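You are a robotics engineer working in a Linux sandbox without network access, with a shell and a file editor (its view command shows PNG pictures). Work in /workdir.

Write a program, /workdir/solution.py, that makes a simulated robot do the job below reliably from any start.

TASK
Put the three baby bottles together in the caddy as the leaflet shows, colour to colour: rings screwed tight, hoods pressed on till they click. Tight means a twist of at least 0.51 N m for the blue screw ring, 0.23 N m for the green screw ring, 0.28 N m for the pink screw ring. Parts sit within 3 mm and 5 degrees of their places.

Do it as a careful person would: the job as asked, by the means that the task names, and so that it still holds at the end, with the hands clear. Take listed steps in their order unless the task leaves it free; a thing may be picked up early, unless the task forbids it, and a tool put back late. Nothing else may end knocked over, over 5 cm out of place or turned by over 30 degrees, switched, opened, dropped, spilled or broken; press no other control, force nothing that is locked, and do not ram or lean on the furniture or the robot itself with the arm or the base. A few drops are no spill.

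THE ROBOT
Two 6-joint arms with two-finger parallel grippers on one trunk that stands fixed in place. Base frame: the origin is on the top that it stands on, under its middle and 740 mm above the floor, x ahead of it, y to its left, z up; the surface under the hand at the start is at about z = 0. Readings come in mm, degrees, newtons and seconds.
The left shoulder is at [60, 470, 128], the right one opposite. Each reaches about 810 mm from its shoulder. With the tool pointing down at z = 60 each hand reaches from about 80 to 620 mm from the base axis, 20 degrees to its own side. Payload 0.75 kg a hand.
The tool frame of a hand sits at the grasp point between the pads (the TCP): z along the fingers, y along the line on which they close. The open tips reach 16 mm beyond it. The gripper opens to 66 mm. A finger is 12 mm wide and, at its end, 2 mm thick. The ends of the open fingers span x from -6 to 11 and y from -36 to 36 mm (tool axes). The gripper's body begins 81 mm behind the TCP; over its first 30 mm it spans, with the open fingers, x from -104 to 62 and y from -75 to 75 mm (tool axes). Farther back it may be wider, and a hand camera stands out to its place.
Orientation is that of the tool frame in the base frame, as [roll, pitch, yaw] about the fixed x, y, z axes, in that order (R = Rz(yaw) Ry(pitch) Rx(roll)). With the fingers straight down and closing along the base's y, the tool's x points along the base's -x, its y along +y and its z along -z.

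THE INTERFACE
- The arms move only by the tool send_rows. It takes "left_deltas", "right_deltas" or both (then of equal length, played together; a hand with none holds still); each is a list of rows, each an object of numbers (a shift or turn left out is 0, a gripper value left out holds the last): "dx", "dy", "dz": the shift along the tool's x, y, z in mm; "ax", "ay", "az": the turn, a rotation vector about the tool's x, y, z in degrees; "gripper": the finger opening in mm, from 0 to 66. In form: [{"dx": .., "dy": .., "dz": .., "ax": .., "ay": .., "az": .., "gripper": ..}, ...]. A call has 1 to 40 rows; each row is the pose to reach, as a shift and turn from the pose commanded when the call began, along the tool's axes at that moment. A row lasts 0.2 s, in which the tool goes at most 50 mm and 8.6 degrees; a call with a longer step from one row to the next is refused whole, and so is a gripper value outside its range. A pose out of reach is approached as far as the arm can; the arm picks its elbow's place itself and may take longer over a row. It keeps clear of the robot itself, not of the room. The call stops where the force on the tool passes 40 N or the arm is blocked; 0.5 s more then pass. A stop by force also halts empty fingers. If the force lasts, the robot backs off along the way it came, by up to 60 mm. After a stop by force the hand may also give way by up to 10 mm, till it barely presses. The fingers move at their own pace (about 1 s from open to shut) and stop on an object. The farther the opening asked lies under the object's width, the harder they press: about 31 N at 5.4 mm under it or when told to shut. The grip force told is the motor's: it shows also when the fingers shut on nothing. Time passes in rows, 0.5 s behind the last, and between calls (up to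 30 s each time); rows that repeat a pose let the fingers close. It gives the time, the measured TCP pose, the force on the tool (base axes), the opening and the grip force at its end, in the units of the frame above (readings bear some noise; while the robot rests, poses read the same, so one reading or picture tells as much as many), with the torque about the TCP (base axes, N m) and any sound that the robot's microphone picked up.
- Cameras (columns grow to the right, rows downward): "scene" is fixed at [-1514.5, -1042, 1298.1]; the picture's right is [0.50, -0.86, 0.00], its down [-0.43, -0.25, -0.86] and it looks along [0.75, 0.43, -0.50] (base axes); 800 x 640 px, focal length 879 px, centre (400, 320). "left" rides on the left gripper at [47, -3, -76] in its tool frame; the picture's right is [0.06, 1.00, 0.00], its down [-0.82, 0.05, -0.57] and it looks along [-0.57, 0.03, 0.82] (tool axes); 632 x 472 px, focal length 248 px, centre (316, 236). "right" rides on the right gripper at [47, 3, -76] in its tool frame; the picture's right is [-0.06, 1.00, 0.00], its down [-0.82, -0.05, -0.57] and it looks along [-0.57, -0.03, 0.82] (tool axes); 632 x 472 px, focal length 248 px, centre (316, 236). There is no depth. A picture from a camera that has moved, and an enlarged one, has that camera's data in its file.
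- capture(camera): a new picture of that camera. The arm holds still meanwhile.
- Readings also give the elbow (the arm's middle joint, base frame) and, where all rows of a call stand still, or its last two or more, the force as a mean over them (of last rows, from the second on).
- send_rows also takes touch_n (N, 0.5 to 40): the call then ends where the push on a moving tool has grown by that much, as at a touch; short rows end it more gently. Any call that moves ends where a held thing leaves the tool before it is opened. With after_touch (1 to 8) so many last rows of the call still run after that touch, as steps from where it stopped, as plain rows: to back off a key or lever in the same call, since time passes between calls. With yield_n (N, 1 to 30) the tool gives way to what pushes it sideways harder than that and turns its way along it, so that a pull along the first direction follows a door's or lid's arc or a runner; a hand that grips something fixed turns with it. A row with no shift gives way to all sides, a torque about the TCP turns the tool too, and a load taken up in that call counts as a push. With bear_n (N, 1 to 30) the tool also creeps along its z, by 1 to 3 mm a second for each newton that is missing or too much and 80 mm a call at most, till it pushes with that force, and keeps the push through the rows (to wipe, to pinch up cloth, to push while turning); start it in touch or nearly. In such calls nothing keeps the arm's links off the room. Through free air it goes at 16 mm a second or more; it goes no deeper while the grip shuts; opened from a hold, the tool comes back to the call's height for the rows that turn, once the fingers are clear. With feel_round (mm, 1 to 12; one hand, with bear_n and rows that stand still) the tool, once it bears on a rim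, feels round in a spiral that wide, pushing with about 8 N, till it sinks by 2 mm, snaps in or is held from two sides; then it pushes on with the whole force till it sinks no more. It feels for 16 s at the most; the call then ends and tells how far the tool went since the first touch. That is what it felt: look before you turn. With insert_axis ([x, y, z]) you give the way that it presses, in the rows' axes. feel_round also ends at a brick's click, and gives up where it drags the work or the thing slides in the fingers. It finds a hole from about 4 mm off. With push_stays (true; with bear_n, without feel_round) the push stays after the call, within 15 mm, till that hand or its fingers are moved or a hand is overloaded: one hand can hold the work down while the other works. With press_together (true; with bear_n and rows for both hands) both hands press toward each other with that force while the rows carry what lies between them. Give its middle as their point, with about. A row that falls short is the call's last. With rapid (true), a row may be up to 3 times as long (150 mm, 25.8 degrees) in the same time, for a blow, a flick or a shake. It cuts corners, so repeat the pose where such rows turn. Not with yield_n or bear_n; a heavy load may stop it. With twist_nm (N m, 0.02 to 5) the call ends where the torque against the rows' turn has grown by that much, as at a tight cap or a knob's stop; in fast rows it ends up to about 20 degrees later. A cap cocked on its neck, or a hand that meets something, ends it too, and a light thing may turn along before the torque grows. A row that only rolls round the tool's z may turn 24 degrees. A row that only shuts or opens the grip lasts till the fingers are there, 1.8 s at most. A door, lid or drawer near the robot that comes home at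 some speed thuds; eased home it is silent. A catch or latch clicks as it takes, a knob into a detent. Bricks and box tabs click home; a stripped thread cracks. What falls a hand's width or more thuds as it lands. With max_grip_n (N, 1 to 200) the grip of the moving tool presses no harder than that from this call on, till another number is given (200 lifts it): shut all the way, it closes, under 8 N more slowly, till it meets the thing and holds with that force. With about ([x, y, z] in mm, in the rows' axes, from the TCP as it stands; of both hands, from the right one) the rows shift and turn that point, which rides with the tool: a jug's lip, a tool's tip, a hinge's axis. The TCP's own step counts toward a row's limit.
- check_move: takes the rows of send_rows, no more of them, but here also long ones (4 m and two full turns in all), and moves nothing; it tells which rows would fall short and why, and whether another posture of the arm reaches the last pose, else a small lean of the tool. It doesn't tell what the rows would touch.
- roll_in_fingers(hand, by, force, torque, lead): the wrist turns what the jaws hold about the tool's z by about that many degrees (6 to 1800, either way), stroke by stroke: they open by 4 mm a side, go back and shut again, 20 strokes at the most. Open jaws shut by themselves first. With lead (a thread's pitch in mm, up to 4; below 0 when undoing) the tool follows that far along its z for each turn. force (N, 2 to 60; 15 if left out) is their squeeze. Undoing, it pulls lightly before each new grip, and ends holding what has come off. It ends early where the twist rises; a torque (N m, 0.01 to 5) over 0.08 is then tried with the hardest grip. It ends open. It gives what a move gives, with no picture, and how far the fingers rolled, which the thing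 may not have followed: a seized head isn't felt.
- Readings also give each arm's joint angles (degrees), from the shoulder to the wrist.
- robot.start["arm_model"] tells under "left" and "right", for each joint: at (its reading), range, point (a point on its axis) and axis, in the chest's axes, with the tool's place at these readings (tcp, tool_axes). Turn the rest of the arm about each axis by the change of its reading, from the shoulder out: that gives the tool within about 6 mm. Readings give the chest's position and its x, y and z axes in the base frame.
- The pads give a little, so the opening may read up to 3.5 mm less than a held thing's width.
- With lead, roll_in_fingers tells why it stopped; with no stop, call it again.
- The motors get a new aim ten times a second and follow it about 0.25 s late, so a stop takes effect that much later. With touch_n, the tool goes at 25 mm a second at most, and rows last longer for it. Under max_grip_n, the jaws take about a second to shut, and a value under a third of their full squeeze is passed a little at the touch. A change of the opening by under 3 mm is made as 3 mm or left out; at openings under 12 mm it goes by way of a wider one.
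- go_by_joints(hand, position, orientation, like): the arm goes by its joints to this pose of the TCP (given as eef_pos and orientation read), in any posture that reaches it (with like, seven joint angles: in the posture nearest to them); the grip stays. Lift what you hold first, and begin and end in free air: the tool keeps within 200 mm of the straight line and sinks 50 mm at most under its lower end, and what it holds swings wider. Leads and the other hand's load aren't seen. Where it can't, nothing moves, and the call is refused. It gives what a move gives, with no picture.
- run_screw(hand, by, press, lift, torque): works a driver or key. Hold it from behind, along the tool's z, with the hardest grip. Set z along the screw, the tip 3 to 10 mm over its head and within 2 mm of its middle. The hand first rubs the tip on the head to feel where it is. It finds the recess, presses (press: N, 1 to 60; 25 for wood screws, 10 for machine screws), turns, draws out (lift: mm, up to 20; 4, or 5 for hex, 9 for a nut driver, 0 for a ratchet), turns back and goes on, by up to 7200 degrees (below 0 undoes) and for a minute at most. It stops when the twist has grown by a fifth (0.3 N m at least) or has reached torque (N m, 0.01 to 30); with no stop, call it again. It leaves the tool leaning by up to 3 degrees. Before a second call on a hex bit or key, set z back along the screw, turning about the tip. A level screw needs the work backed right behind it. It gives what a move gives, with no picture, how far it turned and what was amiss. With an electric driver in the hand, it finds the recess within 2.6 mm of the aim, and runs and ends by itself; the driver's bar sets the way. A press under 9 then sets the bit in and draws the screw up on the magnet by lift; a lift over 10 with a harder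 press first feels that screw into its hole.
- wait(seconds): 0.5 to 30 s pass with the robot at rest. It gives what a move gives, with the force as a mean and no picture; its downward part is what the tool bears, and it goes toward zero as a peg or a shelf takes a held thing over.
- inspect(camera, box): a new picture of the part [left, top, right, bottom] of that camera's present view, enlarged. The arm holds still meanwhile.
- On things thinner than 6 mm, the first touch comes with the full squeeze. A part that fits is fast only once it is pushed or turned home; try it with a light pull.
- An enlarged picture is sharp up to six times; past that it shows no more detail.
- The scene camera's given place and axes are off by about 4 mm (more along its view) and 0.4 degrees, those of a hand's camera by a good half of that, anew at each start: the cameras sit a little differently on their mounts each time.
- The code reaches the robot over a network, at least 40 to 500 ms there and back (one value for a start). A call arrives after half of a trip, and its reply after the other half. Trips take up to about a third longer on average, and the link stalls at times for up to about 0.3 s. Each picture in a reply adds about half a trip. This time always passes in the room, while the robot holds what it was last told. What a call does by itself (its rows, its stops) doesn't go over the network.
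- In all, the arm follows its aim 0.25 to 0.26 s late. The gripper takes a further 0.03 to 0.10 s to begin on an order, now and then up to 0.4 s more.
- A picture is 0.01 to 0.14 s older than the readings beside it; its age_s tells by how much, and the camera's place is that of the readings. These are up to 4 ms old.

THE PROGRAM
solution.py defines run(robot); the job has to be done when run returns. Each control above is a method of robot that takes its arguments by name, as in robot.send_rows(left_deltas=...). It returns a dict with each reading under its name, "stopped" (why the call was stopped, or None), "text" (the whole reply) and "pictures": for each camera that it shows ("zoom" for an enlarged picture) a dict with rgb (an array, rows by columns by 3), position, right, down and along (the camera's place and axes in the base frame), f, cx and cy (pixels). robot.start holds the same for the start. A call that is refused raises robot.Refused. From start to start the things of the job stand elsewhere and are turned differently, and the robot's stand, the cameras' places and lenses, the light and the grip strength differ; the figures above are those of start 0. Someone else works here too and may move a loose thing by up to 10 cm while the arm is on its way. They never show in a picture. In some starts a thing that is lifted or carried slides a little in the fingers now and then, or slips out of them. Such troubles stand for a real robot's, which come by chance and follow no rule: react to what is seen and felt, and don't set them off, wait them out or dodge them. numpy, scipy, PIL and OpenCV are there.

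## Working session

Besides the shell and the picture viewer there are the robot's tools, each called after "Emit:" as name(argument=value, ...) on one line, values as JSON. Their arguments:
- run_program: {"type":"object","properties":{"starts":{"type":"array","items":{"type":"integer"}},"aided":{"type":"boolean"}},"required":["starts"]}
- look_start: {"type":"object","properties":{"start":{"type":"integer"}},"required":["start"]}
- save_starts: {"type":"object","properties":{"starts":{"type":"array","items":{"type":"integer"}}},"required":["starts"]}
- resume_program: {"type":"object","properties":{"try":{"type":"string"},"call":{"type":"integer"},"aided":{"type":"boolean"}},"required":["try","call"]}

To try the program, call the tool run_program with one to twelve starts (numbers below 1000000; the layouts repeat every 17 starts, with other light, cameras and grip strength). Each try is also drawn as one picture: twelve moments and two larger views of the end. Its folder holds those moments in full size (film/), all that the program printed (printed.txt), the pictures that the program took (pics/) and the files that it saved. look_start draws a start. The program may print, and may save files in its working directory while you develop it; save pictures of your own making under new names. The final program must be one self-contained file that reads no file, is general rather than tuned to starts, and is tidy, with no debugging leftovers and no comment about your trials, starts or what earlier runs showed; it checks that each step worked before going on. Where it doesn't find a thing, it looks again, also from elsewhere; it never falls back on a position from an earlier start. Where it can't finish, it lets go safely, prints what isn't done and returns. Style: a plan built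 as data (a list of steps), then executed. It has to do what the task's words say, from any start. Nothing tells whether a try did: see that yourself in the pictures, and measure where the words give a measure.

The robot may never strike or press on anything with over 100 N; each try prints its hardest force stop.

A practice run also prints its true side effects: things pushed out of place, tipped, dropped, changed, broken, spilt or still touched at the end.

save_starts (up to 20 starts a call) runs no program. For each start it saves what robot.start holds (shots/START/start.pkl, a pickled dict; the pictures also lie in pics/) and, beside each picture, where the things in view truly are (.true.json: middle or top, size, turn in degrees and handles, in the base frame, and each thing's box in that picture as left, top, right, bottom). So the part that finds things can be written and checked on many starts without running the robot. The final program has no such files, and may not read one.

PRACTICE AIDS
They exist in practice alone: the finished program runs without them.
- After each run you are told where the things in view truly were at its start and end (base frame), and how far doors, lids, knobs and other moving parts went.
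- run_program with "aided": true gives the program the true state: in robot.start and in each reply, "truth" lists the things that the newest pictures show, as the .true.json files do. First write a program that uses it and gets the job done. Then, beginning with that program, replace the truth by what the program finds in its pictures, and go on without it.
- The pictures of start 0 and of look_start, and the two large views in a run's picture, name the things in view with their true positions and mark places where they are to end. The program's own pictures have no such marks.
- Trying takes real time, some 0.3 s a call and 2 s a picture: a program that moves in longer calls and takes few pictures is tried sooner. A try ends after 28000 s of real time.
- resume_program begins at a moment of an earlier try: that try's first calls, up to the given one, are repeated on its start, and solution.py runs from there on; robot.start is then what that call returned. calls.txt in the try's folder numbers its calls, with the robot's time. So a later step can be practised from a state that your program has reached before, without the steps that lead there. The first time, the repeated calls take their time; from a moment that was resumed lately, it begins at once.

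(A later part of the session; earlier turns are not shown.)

```bash
cd /workdir; cat src/d_vision.py src/e_survey.py
```

```text
# ---------------------------------------------------------------- pictures

# A finger as the hand's camera sees it, from the upper corner of its tip on; y counts from the pad.
FINGER_OUTLINE = np.array([(8.2, 0.2, 16), (-2, 0, 15), (-25, 5.5, -56), (-60, 25, -70), (-60, 300, -70),
                           (20, 300, -37), (20, 20, -37)])


CUBE = np.vstack([np.eye(3), -np.eye(3)]) * 1.4


def on_table(spot):
    return (spot[..., 0] > 0) & (spot[..., 0] < 680) & (abs(spot[..., 1]) < 720)


def ramp(x, zero, one):
    return np.clip((x - zero) / (one - zero), 0, 1)


class View:
    """What a hand's camera takes in at a posture."""

    def __init__(self, arm, q):
        self.arm, self.q, self.gap = arm, q, arm.gap
        self.focal, self.centre = arm.focal, arm.centre
        self.place()

    def place(self):
        self.tool = self.arm.pose(self.q)
        self.eye, self.axes = self.arm.camera(*self.tool)
        self.hidden = np.zeros(self.arm.pixels, np.float32)
        for side in (-1, 1):
            corners = (FINGER_OUTLINE + [0, self.gap / 2, 0]) * [1, side, 1]
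            pixels = self.project(self.tool[0] + corners @ self.tool[1].T)
            cv2.fillPoly(self.hidden, [pixels.astype(np.int32)], 1)
        self.hidden = cv2.dilate(self.hidden, np.ones((7, 7)))
        self.hidden[[0, -1]] = self.hidden[:, [0, -1]] = 1

    def project(self, points):
        d = (points - self.eye) @ self.axes
        return self.centre + self.focal * d[..., :2] / np.maximum(d[..., 2:], 1)

    def rays(self, pixels):
        return unit(np.insert((pixels - self.centre) / self.focal, 2, 1, -1) @ self.axes.T)

    def ground(self, pixels, z=0.0):
        rays = self.rays(pixels)
        return self.eye + rays * (z - self.eye[2]) / np.minimum(rays[..., 2:], -1e-3)

    @staticmethod
    def sample(image, pixels):
        at = (pixels - 0.5).astype(np.float32).reshape(len(pixels), -1, 2)
        values = cv2.remap(image, at, None, cv2.INTER_LINEAR, borderMode=cv2.BORDER_REPLICATE)
        return values.reshape(pixels.shape[:-1] + image.shape[2:])

    def contour(self, things, others=()):
        """The outline points that show: in space, in the picture, their normals and thing.

        Last comes the share of the outline that they are."""
        parts, whole = [], 0
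        for index, thing in enumerate(things):
            points, outward = thing.outline(self.eye, 1.2 * norm(thing.middle - self.eye) / 200 + 0.6)
            rays, far = unit(points - self.eye), norm(points - self.eye)
            keep = np.ones(len(points), bool)
            for mate in things:
                if mate is not thing:
                    keep &= ~mate.hides(self.eye, unit(points + 0.5 * outward - self.eye))
            whole += keep.sum()
            for other in others:
                keep &= ~other.hides(self.eye, rays, far - 2)
            pixels = self.project(points)
            keep &= (rays @ self.axes[:, 2] > 0.3) & (abs(pixels - self.centre) < self.centre - 3).all(1)
            tangent = unit(self.project(points + 0.1 * np.cross(outward, rays)) - pixels)
            normals = tangent[:, ::-1] * [-1, 1]
            normals *= np.sign(np.sum(normals * (self.project(points + 0.1 * outward) - pixels), 1))[:, None]
            parts.append([a[keep] for a in (points, pixels, normals, np.full(len(keep), index))])
        return *map(np.concatenate, zip(*parts)), max(whole, 1)

    def share_seen(self, things, others):
        _, pixels, _, _, whole = self.contour(things, others)
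        return (self.sample(self.hidden, pixels) == 0).sum() / whole if len(pixels) else 0.0


class Picture(View):
    """A hand camera's picture, with maps of how much each pixel looks like each colour."""

    def __init__(self, arm, data):
        axes = np.array([data[key] for key in ("right", "down", "along")]).T
        R = turn(turn_of(axes)) @ arm.drawn_mount[1].T
        super().__init__(arm, arm.unchain(data["position"] - R @ arm.drawn_mount[0], R))
        self.rgb = np.asarray(data["rgb"], np.float32)
        self.tone = np.sqrt(cv2.GaussianBlur(self.rgb, (0, 0), 0.7))
        self.held = []      # what is in the fingers

    def tints(self):
        """Each pixel's colour relative to the table's, which undoes the light and the cast."""
        r, g, b = np.moveaxis(np.log((self.tone ** 2 + 8) / (self.arm.wood + 8), dtype=np.float32), -1, 0)
        cool = 0.86 * (b - g) - 0.51 * (r - g)      # from the table's colour to white and on to blue
        rosy = 0.86 * (r - g) + 0.51 * (b - g)      # from green to pink
        return cool / self.arm.vividness, rosy / self.arm.vividness, (r + g) / 2

    def classify(self):
        cool, rosy, light = self.tints()
        lit = ramp(light + 0.5 * np.maximum(cool - 0.5, 0) + abs(rosy), -1.2, -0.8)
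        self.maps = {
            "pink": lit * ramp(rosy, 0.12, 0.28) * ramp(cool + 0.3 * rosy, -0.05, 0.1),
            "green": lit * ramp(rosy, -0.1, -0.25) * ramp(cool + 0.3 * rosy, 0.5, 0.4),
            "blue": lit * ramp(cool - 0.2 * np.maximum(light, -0.3), 0.44, 0.56)
            * ramp(abs(rosy + 0.3 * cool - 0.15), 0.45, 0.3),
            "cream": ramp(abs(rosy + 0.05), 0.12, 0.07) * ramp(cool, 0.36, 0.26) * ramp(light, -1.2, -0.8),
            "wood": ramp(cool, 0.3, 0.2) * ramp(abs(rosy), 0.2, 0.12) * ramp(light, -0.9, -0.6),
            "light": light,
        }
        self.shades = {     # these rise by one or more from outside a part of that colour to inside
            "pink": 6 * np.clip(rosy, 0.04, 0.7) * lit,
            "green": 6 * np.clip(-rosy, 0.02, 0.7) * lit,
            "blue": (3 * np.clip(cool, 0, 0.9) + self.maps["blue"]) * lit,
            "cream": 5 * np.minimum(cool, 0.4) + 2.5 * light - 10 * np.maximum(abs(rosy + 0.04) - 0.08, 0),
        }

    def steps(self, things, owner, pixels, normals, span):
        """How well the picture at each place looks like the edge of its thing, from -1 to 1."""
        out = np.zeros(pixels.shape[:-1])
        inner, outer = (pixels + side * span * normals[:, None] for side in (-1, 1))
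        for index in set(owner):
            mine, thing = owner == index, things[index]
            tint = self.shades[thing.colour]
            out[mine] = np.clip(self.sample(tint, inner[mine]) - self.sample(tint, outer[mine]), -1, 1)
            if thing.kind == "teat" and thing.middle[2] > 45:   # its background may be paler or darker
                edge = ramp(self.contrast(pixels[mine], normals[mine], span), 0.3, 1.3)
                out[mine] = self.sample(self.maps["cream"], inner[mine]) * (edge + 0.3) - 0.3
        return out

    def contrast(self, pixels, normals, span):
        inner, outer = (self.sample(self.tone, pixels + side * span * normals[:, None]) for side in (-1, 1))
        return norm(inner - outer)

    def fit(self, things, others=(), give=(10, 10, 1), sway=(0.2, 0.2, 0), frame=np.eye(3)):
        """Shift and turn things as one body until their outline lies on the picture's edges.

        give and sway are the likely shifts along and turns about the frame's axes."""
        pivot = things[0].middle
        basis = np.zeros((6, 6))
        basis[:3, :3], basis[3:, 3:] = frame * give, frame * sway
        x, swell = np.zeros(6), 0.0

        def slopes(points):
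            moves = basis[:3].T[:, None] + np.cross(np.radians(basis[3:].T[:, None]), points - pivot)
            return np.moveaxis(self.project(points + 0.01 * moves) - self.project(points), 0, -1) / 0.01

        for stage, reach in enumerate((2.5, 0.7, 4, 3, 2, 2, 2)):
            moved = [t.moved(basis[:3] @ x, turn(basis[3:] @ x), pivot) for t in things]
            points, pixels, normals, owner, whole = self.contour(moved, others)
            if len(points) < 12:
                return Fit(self, moved, 0.0, 0.0)
            J = slopes(points)
            if stage < 2:       # slide the whole outline over the picture
                to_x = np.linalg.pinv(J.mean(0))
                wide = np.clip(reach * np.linalg.norm(J.mean(0), 2), 3, 70)
                pitch = max(wide / 22, 1)
                shifts = np.mgrid[-wide:wide + 0.1:pitch, -wide:wide + 0.1:pitch].reshape(2, -1).T
                at = pixels[:, None] + shifts
                score = (np.maximum(self.steps(moved, owner, at, normals, 1 + pitch / 2), -0.3)
                         + 0.4 * ramp(self.contrast(at, normals, 0.5 + pitch / 2), 0.3, 1.5))
                clear = 1 - self.sample(self.hidden, at)
                score = np.sum(score * clear, 0) / (0.7 * clear.sum(0) + 0.3 * len(points))
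                x = x + to_x @ shifts[np.argmax(score - 0.012 * norm(x + shifts @ to_x.T) ** 2)]
                continue
            along = np.arange(-reach - 0.5, reach + 0.6, 0.5)
            at = pixels[:, None] + along[:, None] * normals[:, None]
            step, edge = self.steps(moved, owner, at, normals, 2), self.contrast(at, normals, 0.75)
            best = np.argmax((edge * (0.25 + ramp(step, 0, 0.5)))[:, 1:-1], 1) + 1
            before, peak, after = (edge[np.arange(len(best)), best + k] for k in (-1, 0, 1))
            miss = along[best] + np.clip(0.25 * (after - before) / np.maximum(2 * peak - before - after, 1e-3), -0.5, 0.5)
            step = step[np.arange(len(best)), best]
            clear = self.sample(self.hidden, at).max(1) < 0.5
            found = clear * (peak > 0.35) * (peak >= np.maximum(before, after)) * (0.3 + 0.7 * ramp(step, 0.1, 0.4))
            A = np.c_[np.sum(J * normals[..., None], 1), np.full(len(J), 0.4)]
            now, change = np.r_[x, swell], np.r_[np.zeros(6), swell]
            for _ in range(4):
                weight = found / (1 + ((miss - A @ change) / (0.3 * reach)) ** 2) * 100 / whole
                change = np.linalg.solve(A.T * weight @ A + np.eye(7), A.T * weight @ miss - np.r_[x, 0])
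            x, swell = x + change[:6], change[6]
        agree = found * (abs(miss - A @ change) < 0.9 + 0.4 * self.focal / norm(points - self.eye))
        moved = [t.moved(basis[:3] @ x, turn(basis[3:] @ x), pivot) for t in things]
        return Fit(self, moved, agree.sum() / max(clear.sum(), 1), clear.sum() / whole)

    def blobs(self, colour, known):
        """The pixels of each patch of this colour on the table, apart from the known things."""
        tint = self.maps[colour]
        if colour == "cream":       # a teat is only a little paler than the wood around it
            tint = self.shades[colour]
            small = np.clip(20 * tint[::2, ::2] + 128, 0, 255).astype(np.uint8)
            usual = cv2.resize(cv2.medianBlur(small, 41), tint.shape[::-1]).astype(np.float32)
            tint = tint - (usual - 128) / 20 - 0.2
        mask = ((tint > 0.5) & (self.hidden == 0)).astype(np.uint8)
        for thing in known:
            if thing.colour == colour and (thing.middle - self.eye) @ self.axes[:, 2] > 60:
                hull = cv2.convexHull(self.project(thing.outline(self.eye)[0]).astype(np.int32))
                cv2.polylines(cv2.fillConvexPoly(mask, hull, 0), [hull], True, 0, 5)
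        count, labels, stats, centres = cv2.connectedComponentsWithStats(
            cv2.morphologyEx(mask, cv2.MORPH_CLOSE, np.ones((3, 3))))
        for label in np.flatnonzero(stats[1:, cv2.CC_STAT_AREA] >= 25) + 1:
            spot = self.ground(centres[label], 20)
            if on_table(spot) and norm(spot - self.eye) < 750:
                yield labels == label, centres[label] + 0.5

    def overlap(self, thing, patch):
        """Slide a thing over the table onto a patch; give it and how much the two overlap."""
        rows, columns = np.nonzero(patch)
        own = np.c_[columns, rows] + 0.5
        for _ in range(2):
            corners = self.project(thing.middle + np.hypot(thing.radius, thing.height / 2) * CUBE)
            both = np.clip(np.vstack([corners, own]), 0, 2 * self.centre - 1)
            (left, top), (right, bottom) = both.min(0), both.max(0)
            pixels = np.mgrid[left:right:32j, top:bottom:32j].reshape(2, -1).T
            at = tuple(pixels.astype(int).T[::-1])
            model, real = thing.hides(self.eye, self.rays(pixels)) & (self.hidden[at] == 0), patch[at]
            if not model.any():
                return thing, 0.0
            ends = self.ground(np.array([pixels[model].mean(0), own.mean(0)]), thing.middle[2])
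            thing = thing.moved(ends[1] - ends[0])
        return thing, (model & real).sum() / (model | real).sum()

    def sightings(self, colour, shapes, known=()):
        """Fits of the parts that lie free on the table in one of the shapes (kind, tilt, yaw)."""
        for patch, centre in self.blobs(colour, known):
            guesses = []
            for kind, tilt, yaw in shapes:
                height = resting(kind, colour, UP, tilt).middle[2]
                guesses.append(self.overlap(resting(kind, colour, self.ground(centre, height), tilt, yaw), patch))
            guesses.sort(key=lambda guess: -guess[1])
            fits = []
            for thing, overlap in guesses[:5]:
                if overlap > max(0.75 * guesses[0][1], 0.2 if colour == "cream" else 0.5):
                    fit = self.fit([thing], known, give=(5, 5, 4), sway=(0.2, 0.2, 12))
                    fit.worth = fit.seen * (fit.support - 0.4) * (0.8 if colour == "cream" else overlap)
                    if fit.seen > 0.55 and fit.support > 0.55 and self.plausible(fit.thing):
                        fits.append(fit)
            if fits:
                yield max(fits, key=lambda fit: fit.worth)

    def plausible(self, thing):
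        """Whether it has wood around it, unlike a drawing, and a teat no colour in it."""
        _, pixels, normals, _, _ = self.contour([thing])
        if thing.kind == "teat" and any(
                self.sample(self.maps[c], pixels - 2 * normals).mean() > 0.15 for c in COLOURS):
            return False
        return thing.kind == "cup" or self.sample(self.maps["wood"], pixels + 6 * normals).mean() > 0.4


class Fit:
    """Things as a picture shows them: the share of their outline in view, and of that confirmed."""

    def __init__(self, picture, things, support, seen):
        self.picture, self.things, self.thing = picture, things, things[0]
        self.support, self.seen = support, seen
        self.good = support > 0.45 and seen > 0.2


# ---------------------------------------------------------------- the survey of the table

# Seen from the arm's foot: bearing toward the middle, distance, height, the tool's yaw and lean.
VIEWS = [(70, 290, 270, 0, -14), (68, 330, 330, 0, 15), (62, 400, 340, 70, 0), (50, 330, 380, -70, 14),
         (35, 450, 340, 20, 15), (25, 420, 290, 140, 12), (0, 380, 350, -10, 22), (-5, 280, 270, 0, -14)]
# Likely errors: the joints' offsets, the stand's shift and turn, the camera's shift and turn.
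ARM_DOUBT = np.array([0.9, 0.6, 0.6, 2.5, 1.5, 2.5, 3, 3, 1.5, 0.25, 0.25, 0.1, 2.5, 2, 3, 0.3, 0.3, 0.3])


def view_posture(arm, view):
    bearing, distance, height, yaw, lean = view
    return arm.unchain(arm.shoulder * [1, 1, 0] + distance * heading(arm.side * bearing) + height * UP,
                       pointing(arm.side * (bearing + yaw), lean))


def learn_colours(arm, pictures):
    """Note how this arm's camera shows the table and white things."""
    pixels = np.mgrid[4:pictures[0].rgb.shape[1]:8, 4:160:8].reshape(2, -1).T
    at = tuple(pixels.T[::-1])
    arm.wood = np.median(np.vstack([p.rgb[at][abs(p.ground(pixels)[:, 0] - 285) < 165] for p in pictures]), 0)
    cool, rosy, light = np.concatenate([np.array(p.tints())[:, p.hidden == 0] for p in pictures], 1)
    white = (cool > 0.2) & (abs(rosy) < 0.15) & (light > -0.4)
    arm.vividness *= np.clip(np.median((cool - 0.2 * light)[white]) / 0.36, 0.7, 1.4)


def finger_tips(pictures):
    """The pixels of the open fingers' upper corners, from what is dark in all the pictures."""
    light = np.median([p.maps["light"] for p in pictures], 0)
    first = pictures[0]
    for side in (-1, 1):
        corner = (FINGER_OUTLINE[0] + [0, first.gap / 2, 0]) * [1, side, 1]
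        start = first.project(first.tool[0] + first.tool[1] @ corner)
        pixels = start + np.moveaxis(np.mgrid[-25:25:0.25, -25:25:0.25], 0, -1)
        dark = (first.sample(light, pixels) < -0.7).astype(np.uint8)
        pixels = pixels[cv2.morphologyEx(dark, cv2.MORPH_OPEN, np.ones((5, 5))) > 0]
        if len(pixels):
            yield corner, pixels[np.argmin(pixels @ [side, 1])]


def calibrate(arms, pictures, things, matches):
    """Adjust the arms' errors and the things' places until all pictures agree.

    A match is a thing with the fit that a picture gave for it."""
    tips = [list(finger_tips([p for p in pictures if p.arm is arm])) for arm in arms]
    shot = np.array([pictures.index(fit.picture) for _, fit in matches])
    which = np.array([things.index(thing) for thing, _ in matches])
    seen = np.array([unit(fit.thing.middle - fit.picture.eye) @ fit.picture.axes for _, fit in matches])
    trust = np.array([fit.seen ** 3 * fit.support for _, fit in matches])[:, None]
    owner = np.array([arms.index(p.arm) for p in pictures])
    postures = np.array([p.q for p in pictures])
    middles = np.array([t.middle for t in things])
    cups = [i for i, t in enumerate(things) if t.kind == "cup"]
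    sizes = np.cumsum([2 * len(ARM_DOUBT), 2 * len(things)])

    def apply(x):
        errors, shifts, wobble = np.split(x, sizes)
        for arm, error in zip(arms, errors.reshape(2, -1) * ARM_DOUBT):
            arm.offset, move, lean, shift, twist = np.split(error, [6, 9, 12, 15])
            arm.stand = arm.shoulder + move, turn(lean)
            arm.mount = arm.drawn_mount[0] + shift, turn(twist) @ arm.drawn_mount[1]
        return 100 * np.insert(shifts.reshape(-1, 2), 2, 0, 1), 0.08 * wobble.reshape(-1, 6)

    def misses(x, blur):
        shifts, wobble = apply(x)
        eyes, axes, out = np.zeros((len(pictures), 3)), np.zeros((len(pictures), 3, 3)), [x]
        for index, arm in enumerate(arms):
            mine = owner == index
            eyes[mine], axes[mine] = arm.camera(*arm.pose(postures[mine] + wobble[mine]))
            camera = pictures[np.argmax(mine)]
            for corner, pixel in tips[index]:
                d = (corner - arm.mount[0]) @ arm.mount[1]
                out.append(camera.centre + camera.focal * d[:2] / d[2] - pixel)
        places = middles + shifts
        miss = trust * (np.einsum("ij,ijk->ik", unit(places[which] - eyes[shot]), axes[shot]) - seen) / blur
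        size = norm(miss)[:, None] + 1e-9
        out.append((miss / size * 2 * np.sqrt(np.log1p(size ** 2 / 4))).ravel())
        blue, green, pink = places[cups]
        out += [2 * (blue + pink - 2 * green), [2 * (norm(pink - blue) - 2 * CUP_PITCH)]]
        return np.concatenate(out)

    x = np.zeros(sizes[-1] + 6 * len(pictures))
    for blur in (0.04, 0.008, 0.002):
        x = least_squares(misses, x, args=(blur,), max_nfev=10).x
    for thing, shift in zip(things, apply(x)[0]):
        thing.base = thing.base + shift
    for picture in pictures:
        picture.place()


def densest(fits, radius):
    """The sightings that lie together with the greatest worth."""
    groups = [[f for f in fits if norm(f.thing.base - centre.thing.base) < radius] for centre in fits]
    return max(groups, key=lambda group: sum(f.worth for f in group), default=[])


def mean_thing(fits):
    weights = [f.worth / norm(f.thing.base - f.picture.eye) ** 2 for f in fits]
    spot = np.average([f.thing.base for f in fits], 0, weights)
    kind, colour = fits[0].thing.kind, fits[0].thing.colour
    return Thing(kind, colour, [*spot[:2], PLATE_TOP * (kind == "cup")])


def find_coloured(pictures):
    """The cups, bottles, rings and hoods, with the sightings that back them."""
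    things, matches, kinds = [], [], ("cup", "bottle", "ring", "hood")
    for colour in COLOURS:
        fits = [fit for p in pictures for fit in p.sightings(colour, [(kind, 0, 0) for kind in kinds])]
        for kind in kinds:
            group = densest([f for f in fits if f.thing.kind == kind], 60)
            if group:
                things.append(mean_thing(group))
                matches += [(things[-1], fit) for fit in group]
    worth = lambda thing: sum(fit.worth for t, fit in matches if t is thing)
    cups = sorted((t for t in things if t.kind == "cup"), key=worth)
    if len(cups) < 2:
        raise Trouble("the caddy is not in sight")
    (i, a), (j, b) = ((COLOURS.index(t.colour), t) for t in cups[-2:])
    third = Thing("cup", COLOURS[3 - i - j], a.base + (b.base - a.base) * (3 - 2 * i - j) / (j - i))
    cups = sorted([a, b, third], key=lambda t: COLOURS.index(t.colour))
    things = cups + [t for t in things if t.kind != "cup"]
    return things, [(thing, fit) for thing, fit in matches if thing in things]


def find_teats(pictures, others, count):
    fits, teats = [fit for p in pictures for fit in p.sightings("cream", [("teat", 0, 0)])], []
    while len(teats) < count:
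        fits = [f for f in fits if all(norm((f.thing.base - t.base)[:2]) > 45 for t in others + teats)]
        if not fits:
            break
        teats.append(mean_thing(densest(fits, 15)))
    return teats


def find_leaflet(pictures):
    """The leaflet's foot: a line with wood before and beside it, and none seen behind it."""
    spots = np.insert(np.moveaxis(np.mgrid[340:700:5, -600:600:5], 0, -1), 2, 0, -1)
    wood = np.zeros(spots.shape[:2], np.float32)
    for picture in pictures:
        pixels = picture.project(spots)
        vote = np.where(picture.sample(picture.maps["wood"], pixels) > 0.5, 1.0, -0.2)
        wood += vote * (picture.sample(picture.hidden, pixels) == 0)
    wood = np.sign(wood)
    cells = np.insert(np.moveaxis(np.mgrid[-110:111:5, -270:271:5], 0, -1), 2, 0, -1)
    options = []
    for yaw in range(-20, 21):
        depth, aside = cells @ heading(yaw), abs(cells @ heading(yaw + 90)) - LEAFLET_WIDTH / 2
        pattern = np.where((depth > 0) & (aside < 0), -1.0, 1.0) * ((abs(depth) < 40) & (aside < 45))
        score = cv2.filter2D(wood, -1, pattern, borderType=cv2.BORDER_CONSTANT)[:54]
        options.append((score.max(), yaw, np.unravel_index(score.argmax(), score.shape)))
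    _, yaw, cell = max(options)
    return spots[cell].astype(float), heading(yaw)


def survey(room, pictures):
    """Calibrate the arms and note where everything stands."""
    for arm in room.arms:
        learn_colours(arm, [p for p in pictures if p.arm is arm])
    for picture in pictures:
        picture.classify()
    things, matches = find_coloured(pictures)
    calibrate(room.arms, pictures, things, matches)
    things += find_teats(pictures, things, 3)
    fits = [(thing, picture.fit([thing], [t for t in things if t is not thing], give=(3, 3, 3)))
            for picture in pictures for thing in things if norm(thing.base - picture.eye) < 750]
    calibrate(room.arms, pictures, things, [(t, f) for t, f in fits if f.seen > 0.55 and f.support > 0.55])
    room.things, room.leaflet, room.floor = things, find_leaflet(pictures), 0.0
```

```bash
cd /workdir; sed -n 1,330p src/f_job.py
```

```text
# ---------------------------------------------------------------- grasps

PINCH = np.array([2.5, 0.0, 8.0])       # the middle of the pads, in the tool frame
TIPS = np.array([3.0, 0.0, 16.0])
YAWS = np.arange(0.0, 360, 10)
LEANS = (0, 10, 20, 30, 40, -10, -20, -30)
BACK = 65.0                             # how far from a part the hand stops to look at it

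Handling = namedtuple("Handling", [
    "pinch",        # the height at which the part is pinched
    "squeeze",      # how hard (N)
    "gaps",         # the openings which show that it is held
    "soft",         # the opening under which it is dented
    "lean",         # the handiest lean of the fingers
    "seat",         # its height above the bottle's foot when it is in place
    "entry",        # how far above that place the fit gets close
    "drop",         # how far above that place it is let go
    "righting"])    # a tilt from which it falls upright
HANDLING = {
    "bottle": Handling(68, 200, (44, 53), 40, 20, 0, 24, 0, 8),
    "teat": Handling(18.5, 12, (13, 23), 25, 10, 103, 3, 0, 25),
    "ring": Handling(14, 200, (39, 51), 38, 0, 101, 8, 0, 40),
    "hood": Handling(14, 200, (37, 53), 49.3, 10, 99, 12, 7, 20),
}
THREAD_LEAD, THREAD_DEPTH = 4.0, 6.0
# The arm and lean that turn a ring, a stroke's first and last yaw, and the final twist's yaw and way.
Screwing = namedtuple("Screwing", "arm lean first last yaw way")
CUP_PLAY = 11.0                         # how far a bottle leans before it jams in its cup


def grasp(thing, yaw, lean):
    """The tool pose that pinches a part; yaw and lean count from the part's axis."""
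    R = swing(UP, thing.axis) @ pointing(yaw, lean)
    return thing.at(HANDLING[thing.kind].pinch) - R @ PINCH, R


def in_tool(thing, p, R):
    return thing.moved(-R.T @ p, R.T)


def backed(p, R, distance):
    return p - distance * R[..., 2], R


def poking(thing, yaw, lean, height):
    """The tool pose with the shut fingers' tips at a height over a part."""
    R = pointing(yaw, lean)
    return thing.at(thing.height + height) - R @ TIPS, R


def wrenched(pose, ring, way, tilt, twist):
    """A pose on a ring, twisted clockwise and tilted toward way, the bottle following as it can."""
    grip, axis, leaning = ring.at(HANDLING["ring"].pinch), np.cross(UP, way), min(tilt, CUP_PLAY)
    to = grip + (grip[2] - PLATE_TOP) * (turn(leaning * axis) @ UP - UP) + 0.23 * leaning * UP
    R = turn(tilt * axis) @ spin(2, -np.asarray(twist, float))
    return to + (R @ (pose[0] - grip)[..., None])[..., 0], R @ pose[1]


def sweep(first, last):
    return np.linspace(first, last, int(abs(last - first) / 7) + 2)


def jamming_tilt(ring):
    return CUP_PLAY + 8 * TIGHT_NM[ring.colour]


def level_jaws(ease, R):
    """Rule out the poses in which the fingers close upward or downward."""
    return np.where(abs(R[..., 2, 1]) < 0.2, ease - 20 * abs(R[..., 2, 1]), -99)


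def place_poses(goal, under, in_hand, yaw, lean):
    """Tool poses that hold a part at its goal, and over it."""
    R = grasp(goal, yaw, lean)[1] @ swing(in_hand.axis, pointing(0, lean).T @ UP)
    p = goal.base - R @ in_hand.base
    rise = max([t.at(t.height)[2] - goal.base[2] for t in under] + [0]) + 20
    return (p, R), (p + rise * UP, R)


class Planner:
    """Chooses hands, grasps and places by the room that they leave."""

    def __init__(self, room):
        self.room = room

    def pick_ease(self, arm, thing, lean):
        p, R = grasp(thing, YAWS, lean)
        return level_jaws(self.room.ease(arm, [backed(p, R, BACK), (p + 35 * UP, R), (p, R)], skip=[thing]), R)

    def place_ease(self, arm, thing, goal, under, lean, in_hand=None):
        in_hand = in_hand or in_tool(goal, *grasp(goal, 0, lean))
        down, over = place_poses(goal, under, in_hand, YAWS, lean)
        ease = np.minimum(self.room.ease(arm, [over], skip=[thing, *under], held=in_hand),
                          self.room.ease(arm, [down, backed(*down, 45)], skip=[thing, *under]))
        return level_jaws(ease, down[1])

    def best_yaw(self, arm, ease, poses):
        """Of the yaws with the most room, one that the arm gets to without much turning."""
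        way = np.nan_to_num(norm(arm.solve(*poses) - arm.q), nan=999)
        around = np.minimum(np.roll(ease, 1), np.roll(ease, -1)).clip(0)
        best = np.argmax(ease + 0.2 * around - 0.02 * way - 99 * (ease < CRAMPED))
        if ease[best] < CRAMPED:
            raise Trouble(f"the {arm.name} hand has no room there")
        return YAWS[best]

    def grasps(self, thing):
        """The arms and leans that can pick a part up, and how much room each has."""
        leans = LEANS if thing.tilt < 20 else range(-170, 180, 10)
        options = [(arm, lean, self.pick_ease(arm, thing, lean).max())
                   for arm in self.room.arms for lean in leans]
        return [option for option in options if option[2] > CRAMPED]

    def carry(self, thing, grasps, goal, under=()):
        """The arm and lean with the most room at both ends, or None."""
        options = []
        for arm, lean, start in grasps:
            end = self.place_ease(arm, thing, goal, under, lean).max()
            if end > CRAMPED and (lean in LEANS or not under):
                reach = max(norm(t.base - arm.shoulder) for t in (thing, goal))
                odd = abs(lean - HANDLING[thing.kind].lean) if thing.tilt < 20 else 0
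                options.append((min(start, end) + 0.3 * (start + end) - 0.01 * reach - 0.25 * odd, (arm, lean)))
        return max(options, key=lambda option: option[0])[1] if options else None

    def free_spots(self, thing, *near):
        """Empty spots of the table, spread out, and first those on the way between the points."""
        spots = np.insert(np.mgrid[150:480:30, -540:541:30].reshape(2, -1).T, 2, 0, 1).astype(float)
        free = np.min([norm((spots - t.middle)[:, :2]) - t.radius for t in self.room.standing(thing)], 0)
        cost = sum(norm(spots - point) for point in near) - 4 * free.clip(0, 110)
        chosen = []
        for i in np.argsort(cost):
            if free[i] > 60 and all(norm(spots[i] - spot) > 45 for spot in chosen):
                chosen.append(spots[i])
        return chosen[:25]

    def relay(self, thing, grasps, goal, under):
        """Where to put a part down on the way: nearer its goal, upright, or better turned to be righted."""
        spots = self.free_spots(thing, thing.middle, goal.base)
        tilts = [0] if thing.tilt < 20 else [0, HANDLING[thing.kind].righting, RESTS[thing.kind][1]]
        for tilt in tilts:
            for spot in spots:
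                inward = self.room.arms[int(spot[1] < 0)].shoulder - spot
                yaw = np.degrees(np.arctan2(inward[1], inward[0]))
                for yaw in yaw + np.array([0, 60, -60, 180] if tilt else [0]):
                    stand = resting(thing.kind, thing.colour, spot, tilt, yaw)
                    carry = self.carry(thing, grasps, stand)
                    if carry and (thing.tilt > 20 or self.carry(thing, self.grasps(stand), goal, under)):
                        return stand, carry
        raise Trouble(f"no hand can take the {thing} to its place")

    def peeking(self, arm, goal, under, p, R):
        """A posture near that pose from which the camera sees past the load onto its goal."""
        mouth = Thing("ring", goal.colour, goal.at(-8 if len(under) > 1 else 8))
        shifts = np.mgrid[-40:61:20, -60:61:30, 4:55:25].reshape(3, -1).T
        ahead = unit(np.cross(R[:, 1], UP))
        spots = p + shifts @ [ahead, np.cross(UP, ahead), UP]
        Rs = np.broadcast_to(R, (len(spots), 3, 3))
        ease = self.room.ease(arm, [(spots, Rs), ((spots + p) / 2, Rs)], skip=under, held=arm.in_hand)
        cost = 0.0025 * norm(shifts) + 0.03 * np.maximum(12 - ease, 0)
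        best, score = p, -np.inf
        for i in np.argsort(cost):
            if ease[i] > CRAMPED and 0.8 - cost[i] > score:
                others = self.room.standing(*under) + [arm.in_hand.moved(spots[i], R)]
                view = View(arm, arm.solve(spots[i], R))
                seen = 0.5 * min(view.share_seen(under, others), 0.8) + 0.4 * view.share_seen([mouth], others)
                if seen - cost[i] > score:
                    best, score = spots[i], seen - cost[i]
        return arm.solve(best, R)

    def viewpoint(self, arm, point, distance, leans, unlike=()):
        """A near posture with room to look at a point, from another side than the given places."""
        R = pointing(YAWS[:, None], np.array(leans))
        p = point - R @ (arm.mount[0] + distance * arm.mount[1][:, 2])
        way = np.nan_to_num(norm(arm.solve(p, R) - arm.q), nan=999)
        ease = self.room.ease(arm, [(p, R)])
        eyes = unit((p + R @ arm.mount[0] - point)[..., :2])
        alike = sum(np.maximum(80 - angle_between(eyes, unit((eye - point)[:2])), 0) for eye in unlike)
        best = np.unravel_index(np.argmax(ease - 0.1 * way - 0.5 * alike - 99 * (ease < CRAMPED)), ease.shape)
        if ease[best] < CRAMPED:
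            raise Trouble(f"the {arm.name} hand finds no place to look from")
        return arm.solve(p[best], R[best])

    def pressing(self, stack):
        """The arm, yaw and lean with which to press on a stack."""
        poses = lambda lean: [poking(stack[-1], YAWS, lean, height) for height in (0, 40)]
        options = [(arm, lean, self.room.ease(arm, poses(lean), skip=stack))
                   for arm, lean in product(self.room.arms, LEANS)]
        arm, lean, ease = max(options, key=lambda option: option[2].max() - 0.2 * abs(option[1])
                              - 0.03 * norm(stack[0].base - option[0].shoulder))
        return arm, self.best_yaw(arm, ease, poses(lean)[1]), lean

    def screwing(self, stack, ways):
        """How to screw the top of a stack down, given the ways in which its bottle may be tilted."""
        ring, options = stack[-1], []
        for arm, lean in product(self.room.arms, LEANS):
            pose = grasp(ring, YAWS, lean)
            free = self.room.ease(arm, [pose, backed(*pose, BACK)], skip=stack)
            for way in ways:
                tilted = wrenched(pose, ring, way, jamming_tilt(ring) + 1, 0)
                ease = np.minimum(free, self.room.ease(arm, [tilted], gap=38, skip=stack) + 2)
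                ease = np.min([np.roll(ease, k) for k in range(3)], 0)
                worth = np.minimum(ease, 8) - 20 * abs(heading(YAWS - 10) @ way)   # jaws along the way
                best = np.argmax(worth - 99 * (ease < 0))
                if ease[best] > 0:
                    after, before = (np.argmin(np.roll(free, -best)[order] > CRAMPED)
                                     for order in (slice(None), slice(None, None, -1)))
                    stroke = YAWS[best] + 10 * np.arange(max(after - 1, 0), -max(before, 3) - 1, -1)
                    reach = norm(tilted[0][best] - HAND * tilted[1][best, :, 2] - arm.shoulder)
                    score = worth[best] + min(len(stroke), 18) / 3 - 0.3 * abs(lean) - max(reach - 560, 0) / 10
                    options.append((score, Screwing(arm, lean, stroke[0], stroke[-1], YAWS[best], way)))
        if not options:
            raise Trouble(f"no hand has room to turn the {ring}")
        return max(options, key=lambda option: option[0])[1]


# ---------------------------------------------------------------- the job

class Job:
    def __init__(self, robot):
        self.robot = robot
        self.arms = [Arm(robot, "left"), Arm(robot, "right")]
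        self.room = Room(self.arms)
        self.planner = Planner(self.room)
        self.stacks = {}        # for each colour its cup and what stands in it, from the bottom up
        self.busy = self.arms[0]
        self.overviews = []

    def loose(self):
        return self.room.standing(*sum(self.stacks.values(), []))

    def park(self, arm):
        posture = view_posture(arm, VIEWS[-1])
        if norm(arm.q - posture) > 5:
            self.busy = arm
            self.room.travel(arm, posture)

    def go(self, arm, posture):
        self.park(self.room.other(arm))
        self.busy = arm
        self.room.travel(arm, posture)

    # -- looking

    def capture(self, arm):
        return Picture(arm, self.robot.capture(camera=arm.name)["pictures"][arm.name])

    def look_around(self):
        """Survey the table; each further attempt adds pictures from other places."""
        change = len(self.overviews) / (2 * len(VIEWS)) * np.array([-7, -15, 10, 20, 0])
        for arm in sorted(self.arms, key=lambda arm: -arm.q[0]):
            for view in VIEWS:
                with suppress(Trouble):
                    self.go(arm, view_posture(arm, view + change))
                self.overviews.append(self.capture(arm))
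        survey(self.room, self.overviews)
        self.stacks = {t.colour: [t] for t in self.room.things if t.kind == "cup"}
        if len(self.room.things) < len(SECTIONS) * len(COLOURS):
            raise Trouble("not all of the parts are in sight")

    def look(self, arm):
        """Take a picture, and note any loose part in it that is no longer where it was."""
        picture = self.capture(arm)
        picture.classify()
        picture.held = [arm.in_hand.moved(*picture.tool)] if arm.load else []
        self.notice_caddy(picture)
        for thing in self.loose():
            others = self.room.standing(thing) + picture.held
            if not thing.lost and norm(thing.middle - picture.eye) < 350 and picture.share_seen([thing], others) > 0.8:
                thing.lost = picture.fit([thing], others, give=(4, 4, 3)).support < 0.35
            if thing.lost:
                self.notice(picture, thing, others)
        return picture

    def notice_caddy(self, picture):
        """Look for the lost cups, with what stands in them, around their last places."""
        for stack in self.stacks.values():
            if stack[0].lost:
                fits = [picture.fit([t.moved([x, y, 0]) for t in stack], self.loose() + picture.held, (10, 10, 0.5))
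                        for x, y in product(range(-105, 106, 35), repeat=2) if np.hypot(x, y) < 120]
                fits = [fit for fit in fits if fit.support > 0.5 and fit.seen > 0.5
                        and all(norm((fit.thing.base - t.middle)[:2]) > 45 for t in self.loose() if not t.lost)]
                if fits:
                    self.shift(stack, max(fits, key=lambda fit: fit.support * fit.seen))

    def notice(self, picture, thing, others):
        """Look for a lost part in a picture: on the table, or askew on what it was over."""
        shapes = [(thing.kind, tilt, yaw) for tilt in RESTS[thing.kind]
                  for yaw in (range(0, 360, 20) if tilt % 180 else [0])]
        fits = list(picture.sightings(thing.colour, shapes, others))
        for fit in fits:
            tilt = min(RESTS[thing.kind], key=lambda tilt: abs(tilt - fit.thing.tilt))
            yaw = np.degrees(np.arctan2(fit.thing.axis[1], fit.thing.axis[0]))
            fit.thing = resting(thing.kind, thing.colour, fit.thing.middle, tilt, yaw)
        for stack in self.stacks.values():
            if norm((stack[0].base - thing.middle)[:2]) < 35 and thing.base[2] > 5:
                seat = self.seat(thing, stack)
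                fits += [picture.fit([seat.moved(0, turn(tilt * heading(yaw)), seat.base)], others, (3, 3, 5), (8, 8, 0))
                         for tilt in (12, 30, 50) for yaw in range(0, 360, 45)]
        fits = [fit for fit in fits if fit.support > 0.65 and fit.seen > 0.5]
        if fits:
            thing.put(max(fits, key=lambda fit: fit.support - norm(fit.thing.base - thing.base) / 2000).thing)

    def search(self, thing):
        """Look for a lost part: first around its last place, then over the whole table."""
        arms, eyes = sorted(self.arms, key=lambda arm: norm(arm.pose()[0] - thing.base)), []
        for arm in arms:
            for distance in (270, 340):
                with suppress(Trouble):
                    point = np.r_[thing.middle[:2], 40]
                    self.go(arm, self.planner.viewpoint(arm, point, distance, (-10, 0, 10), eyes))
                    eyes.append(self.look(arm).eye)
                if not thing.lost:
                    return
        for arm in arms:
            for view in VIEWS:
                self.go(arm, view_posture(arm, view))
                self.look(arm)
                if not thing.lost:
                    return
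        print(f"the {thing} is nowhere to be seen")
        thing.lost = False

    def find_lost(self):
        for thing in self.room.standing():
            if thing.lost:
                self.search(thing)

    def locate(self, picture, things):
        """Set the place of a part or a stack by a picture."""
```

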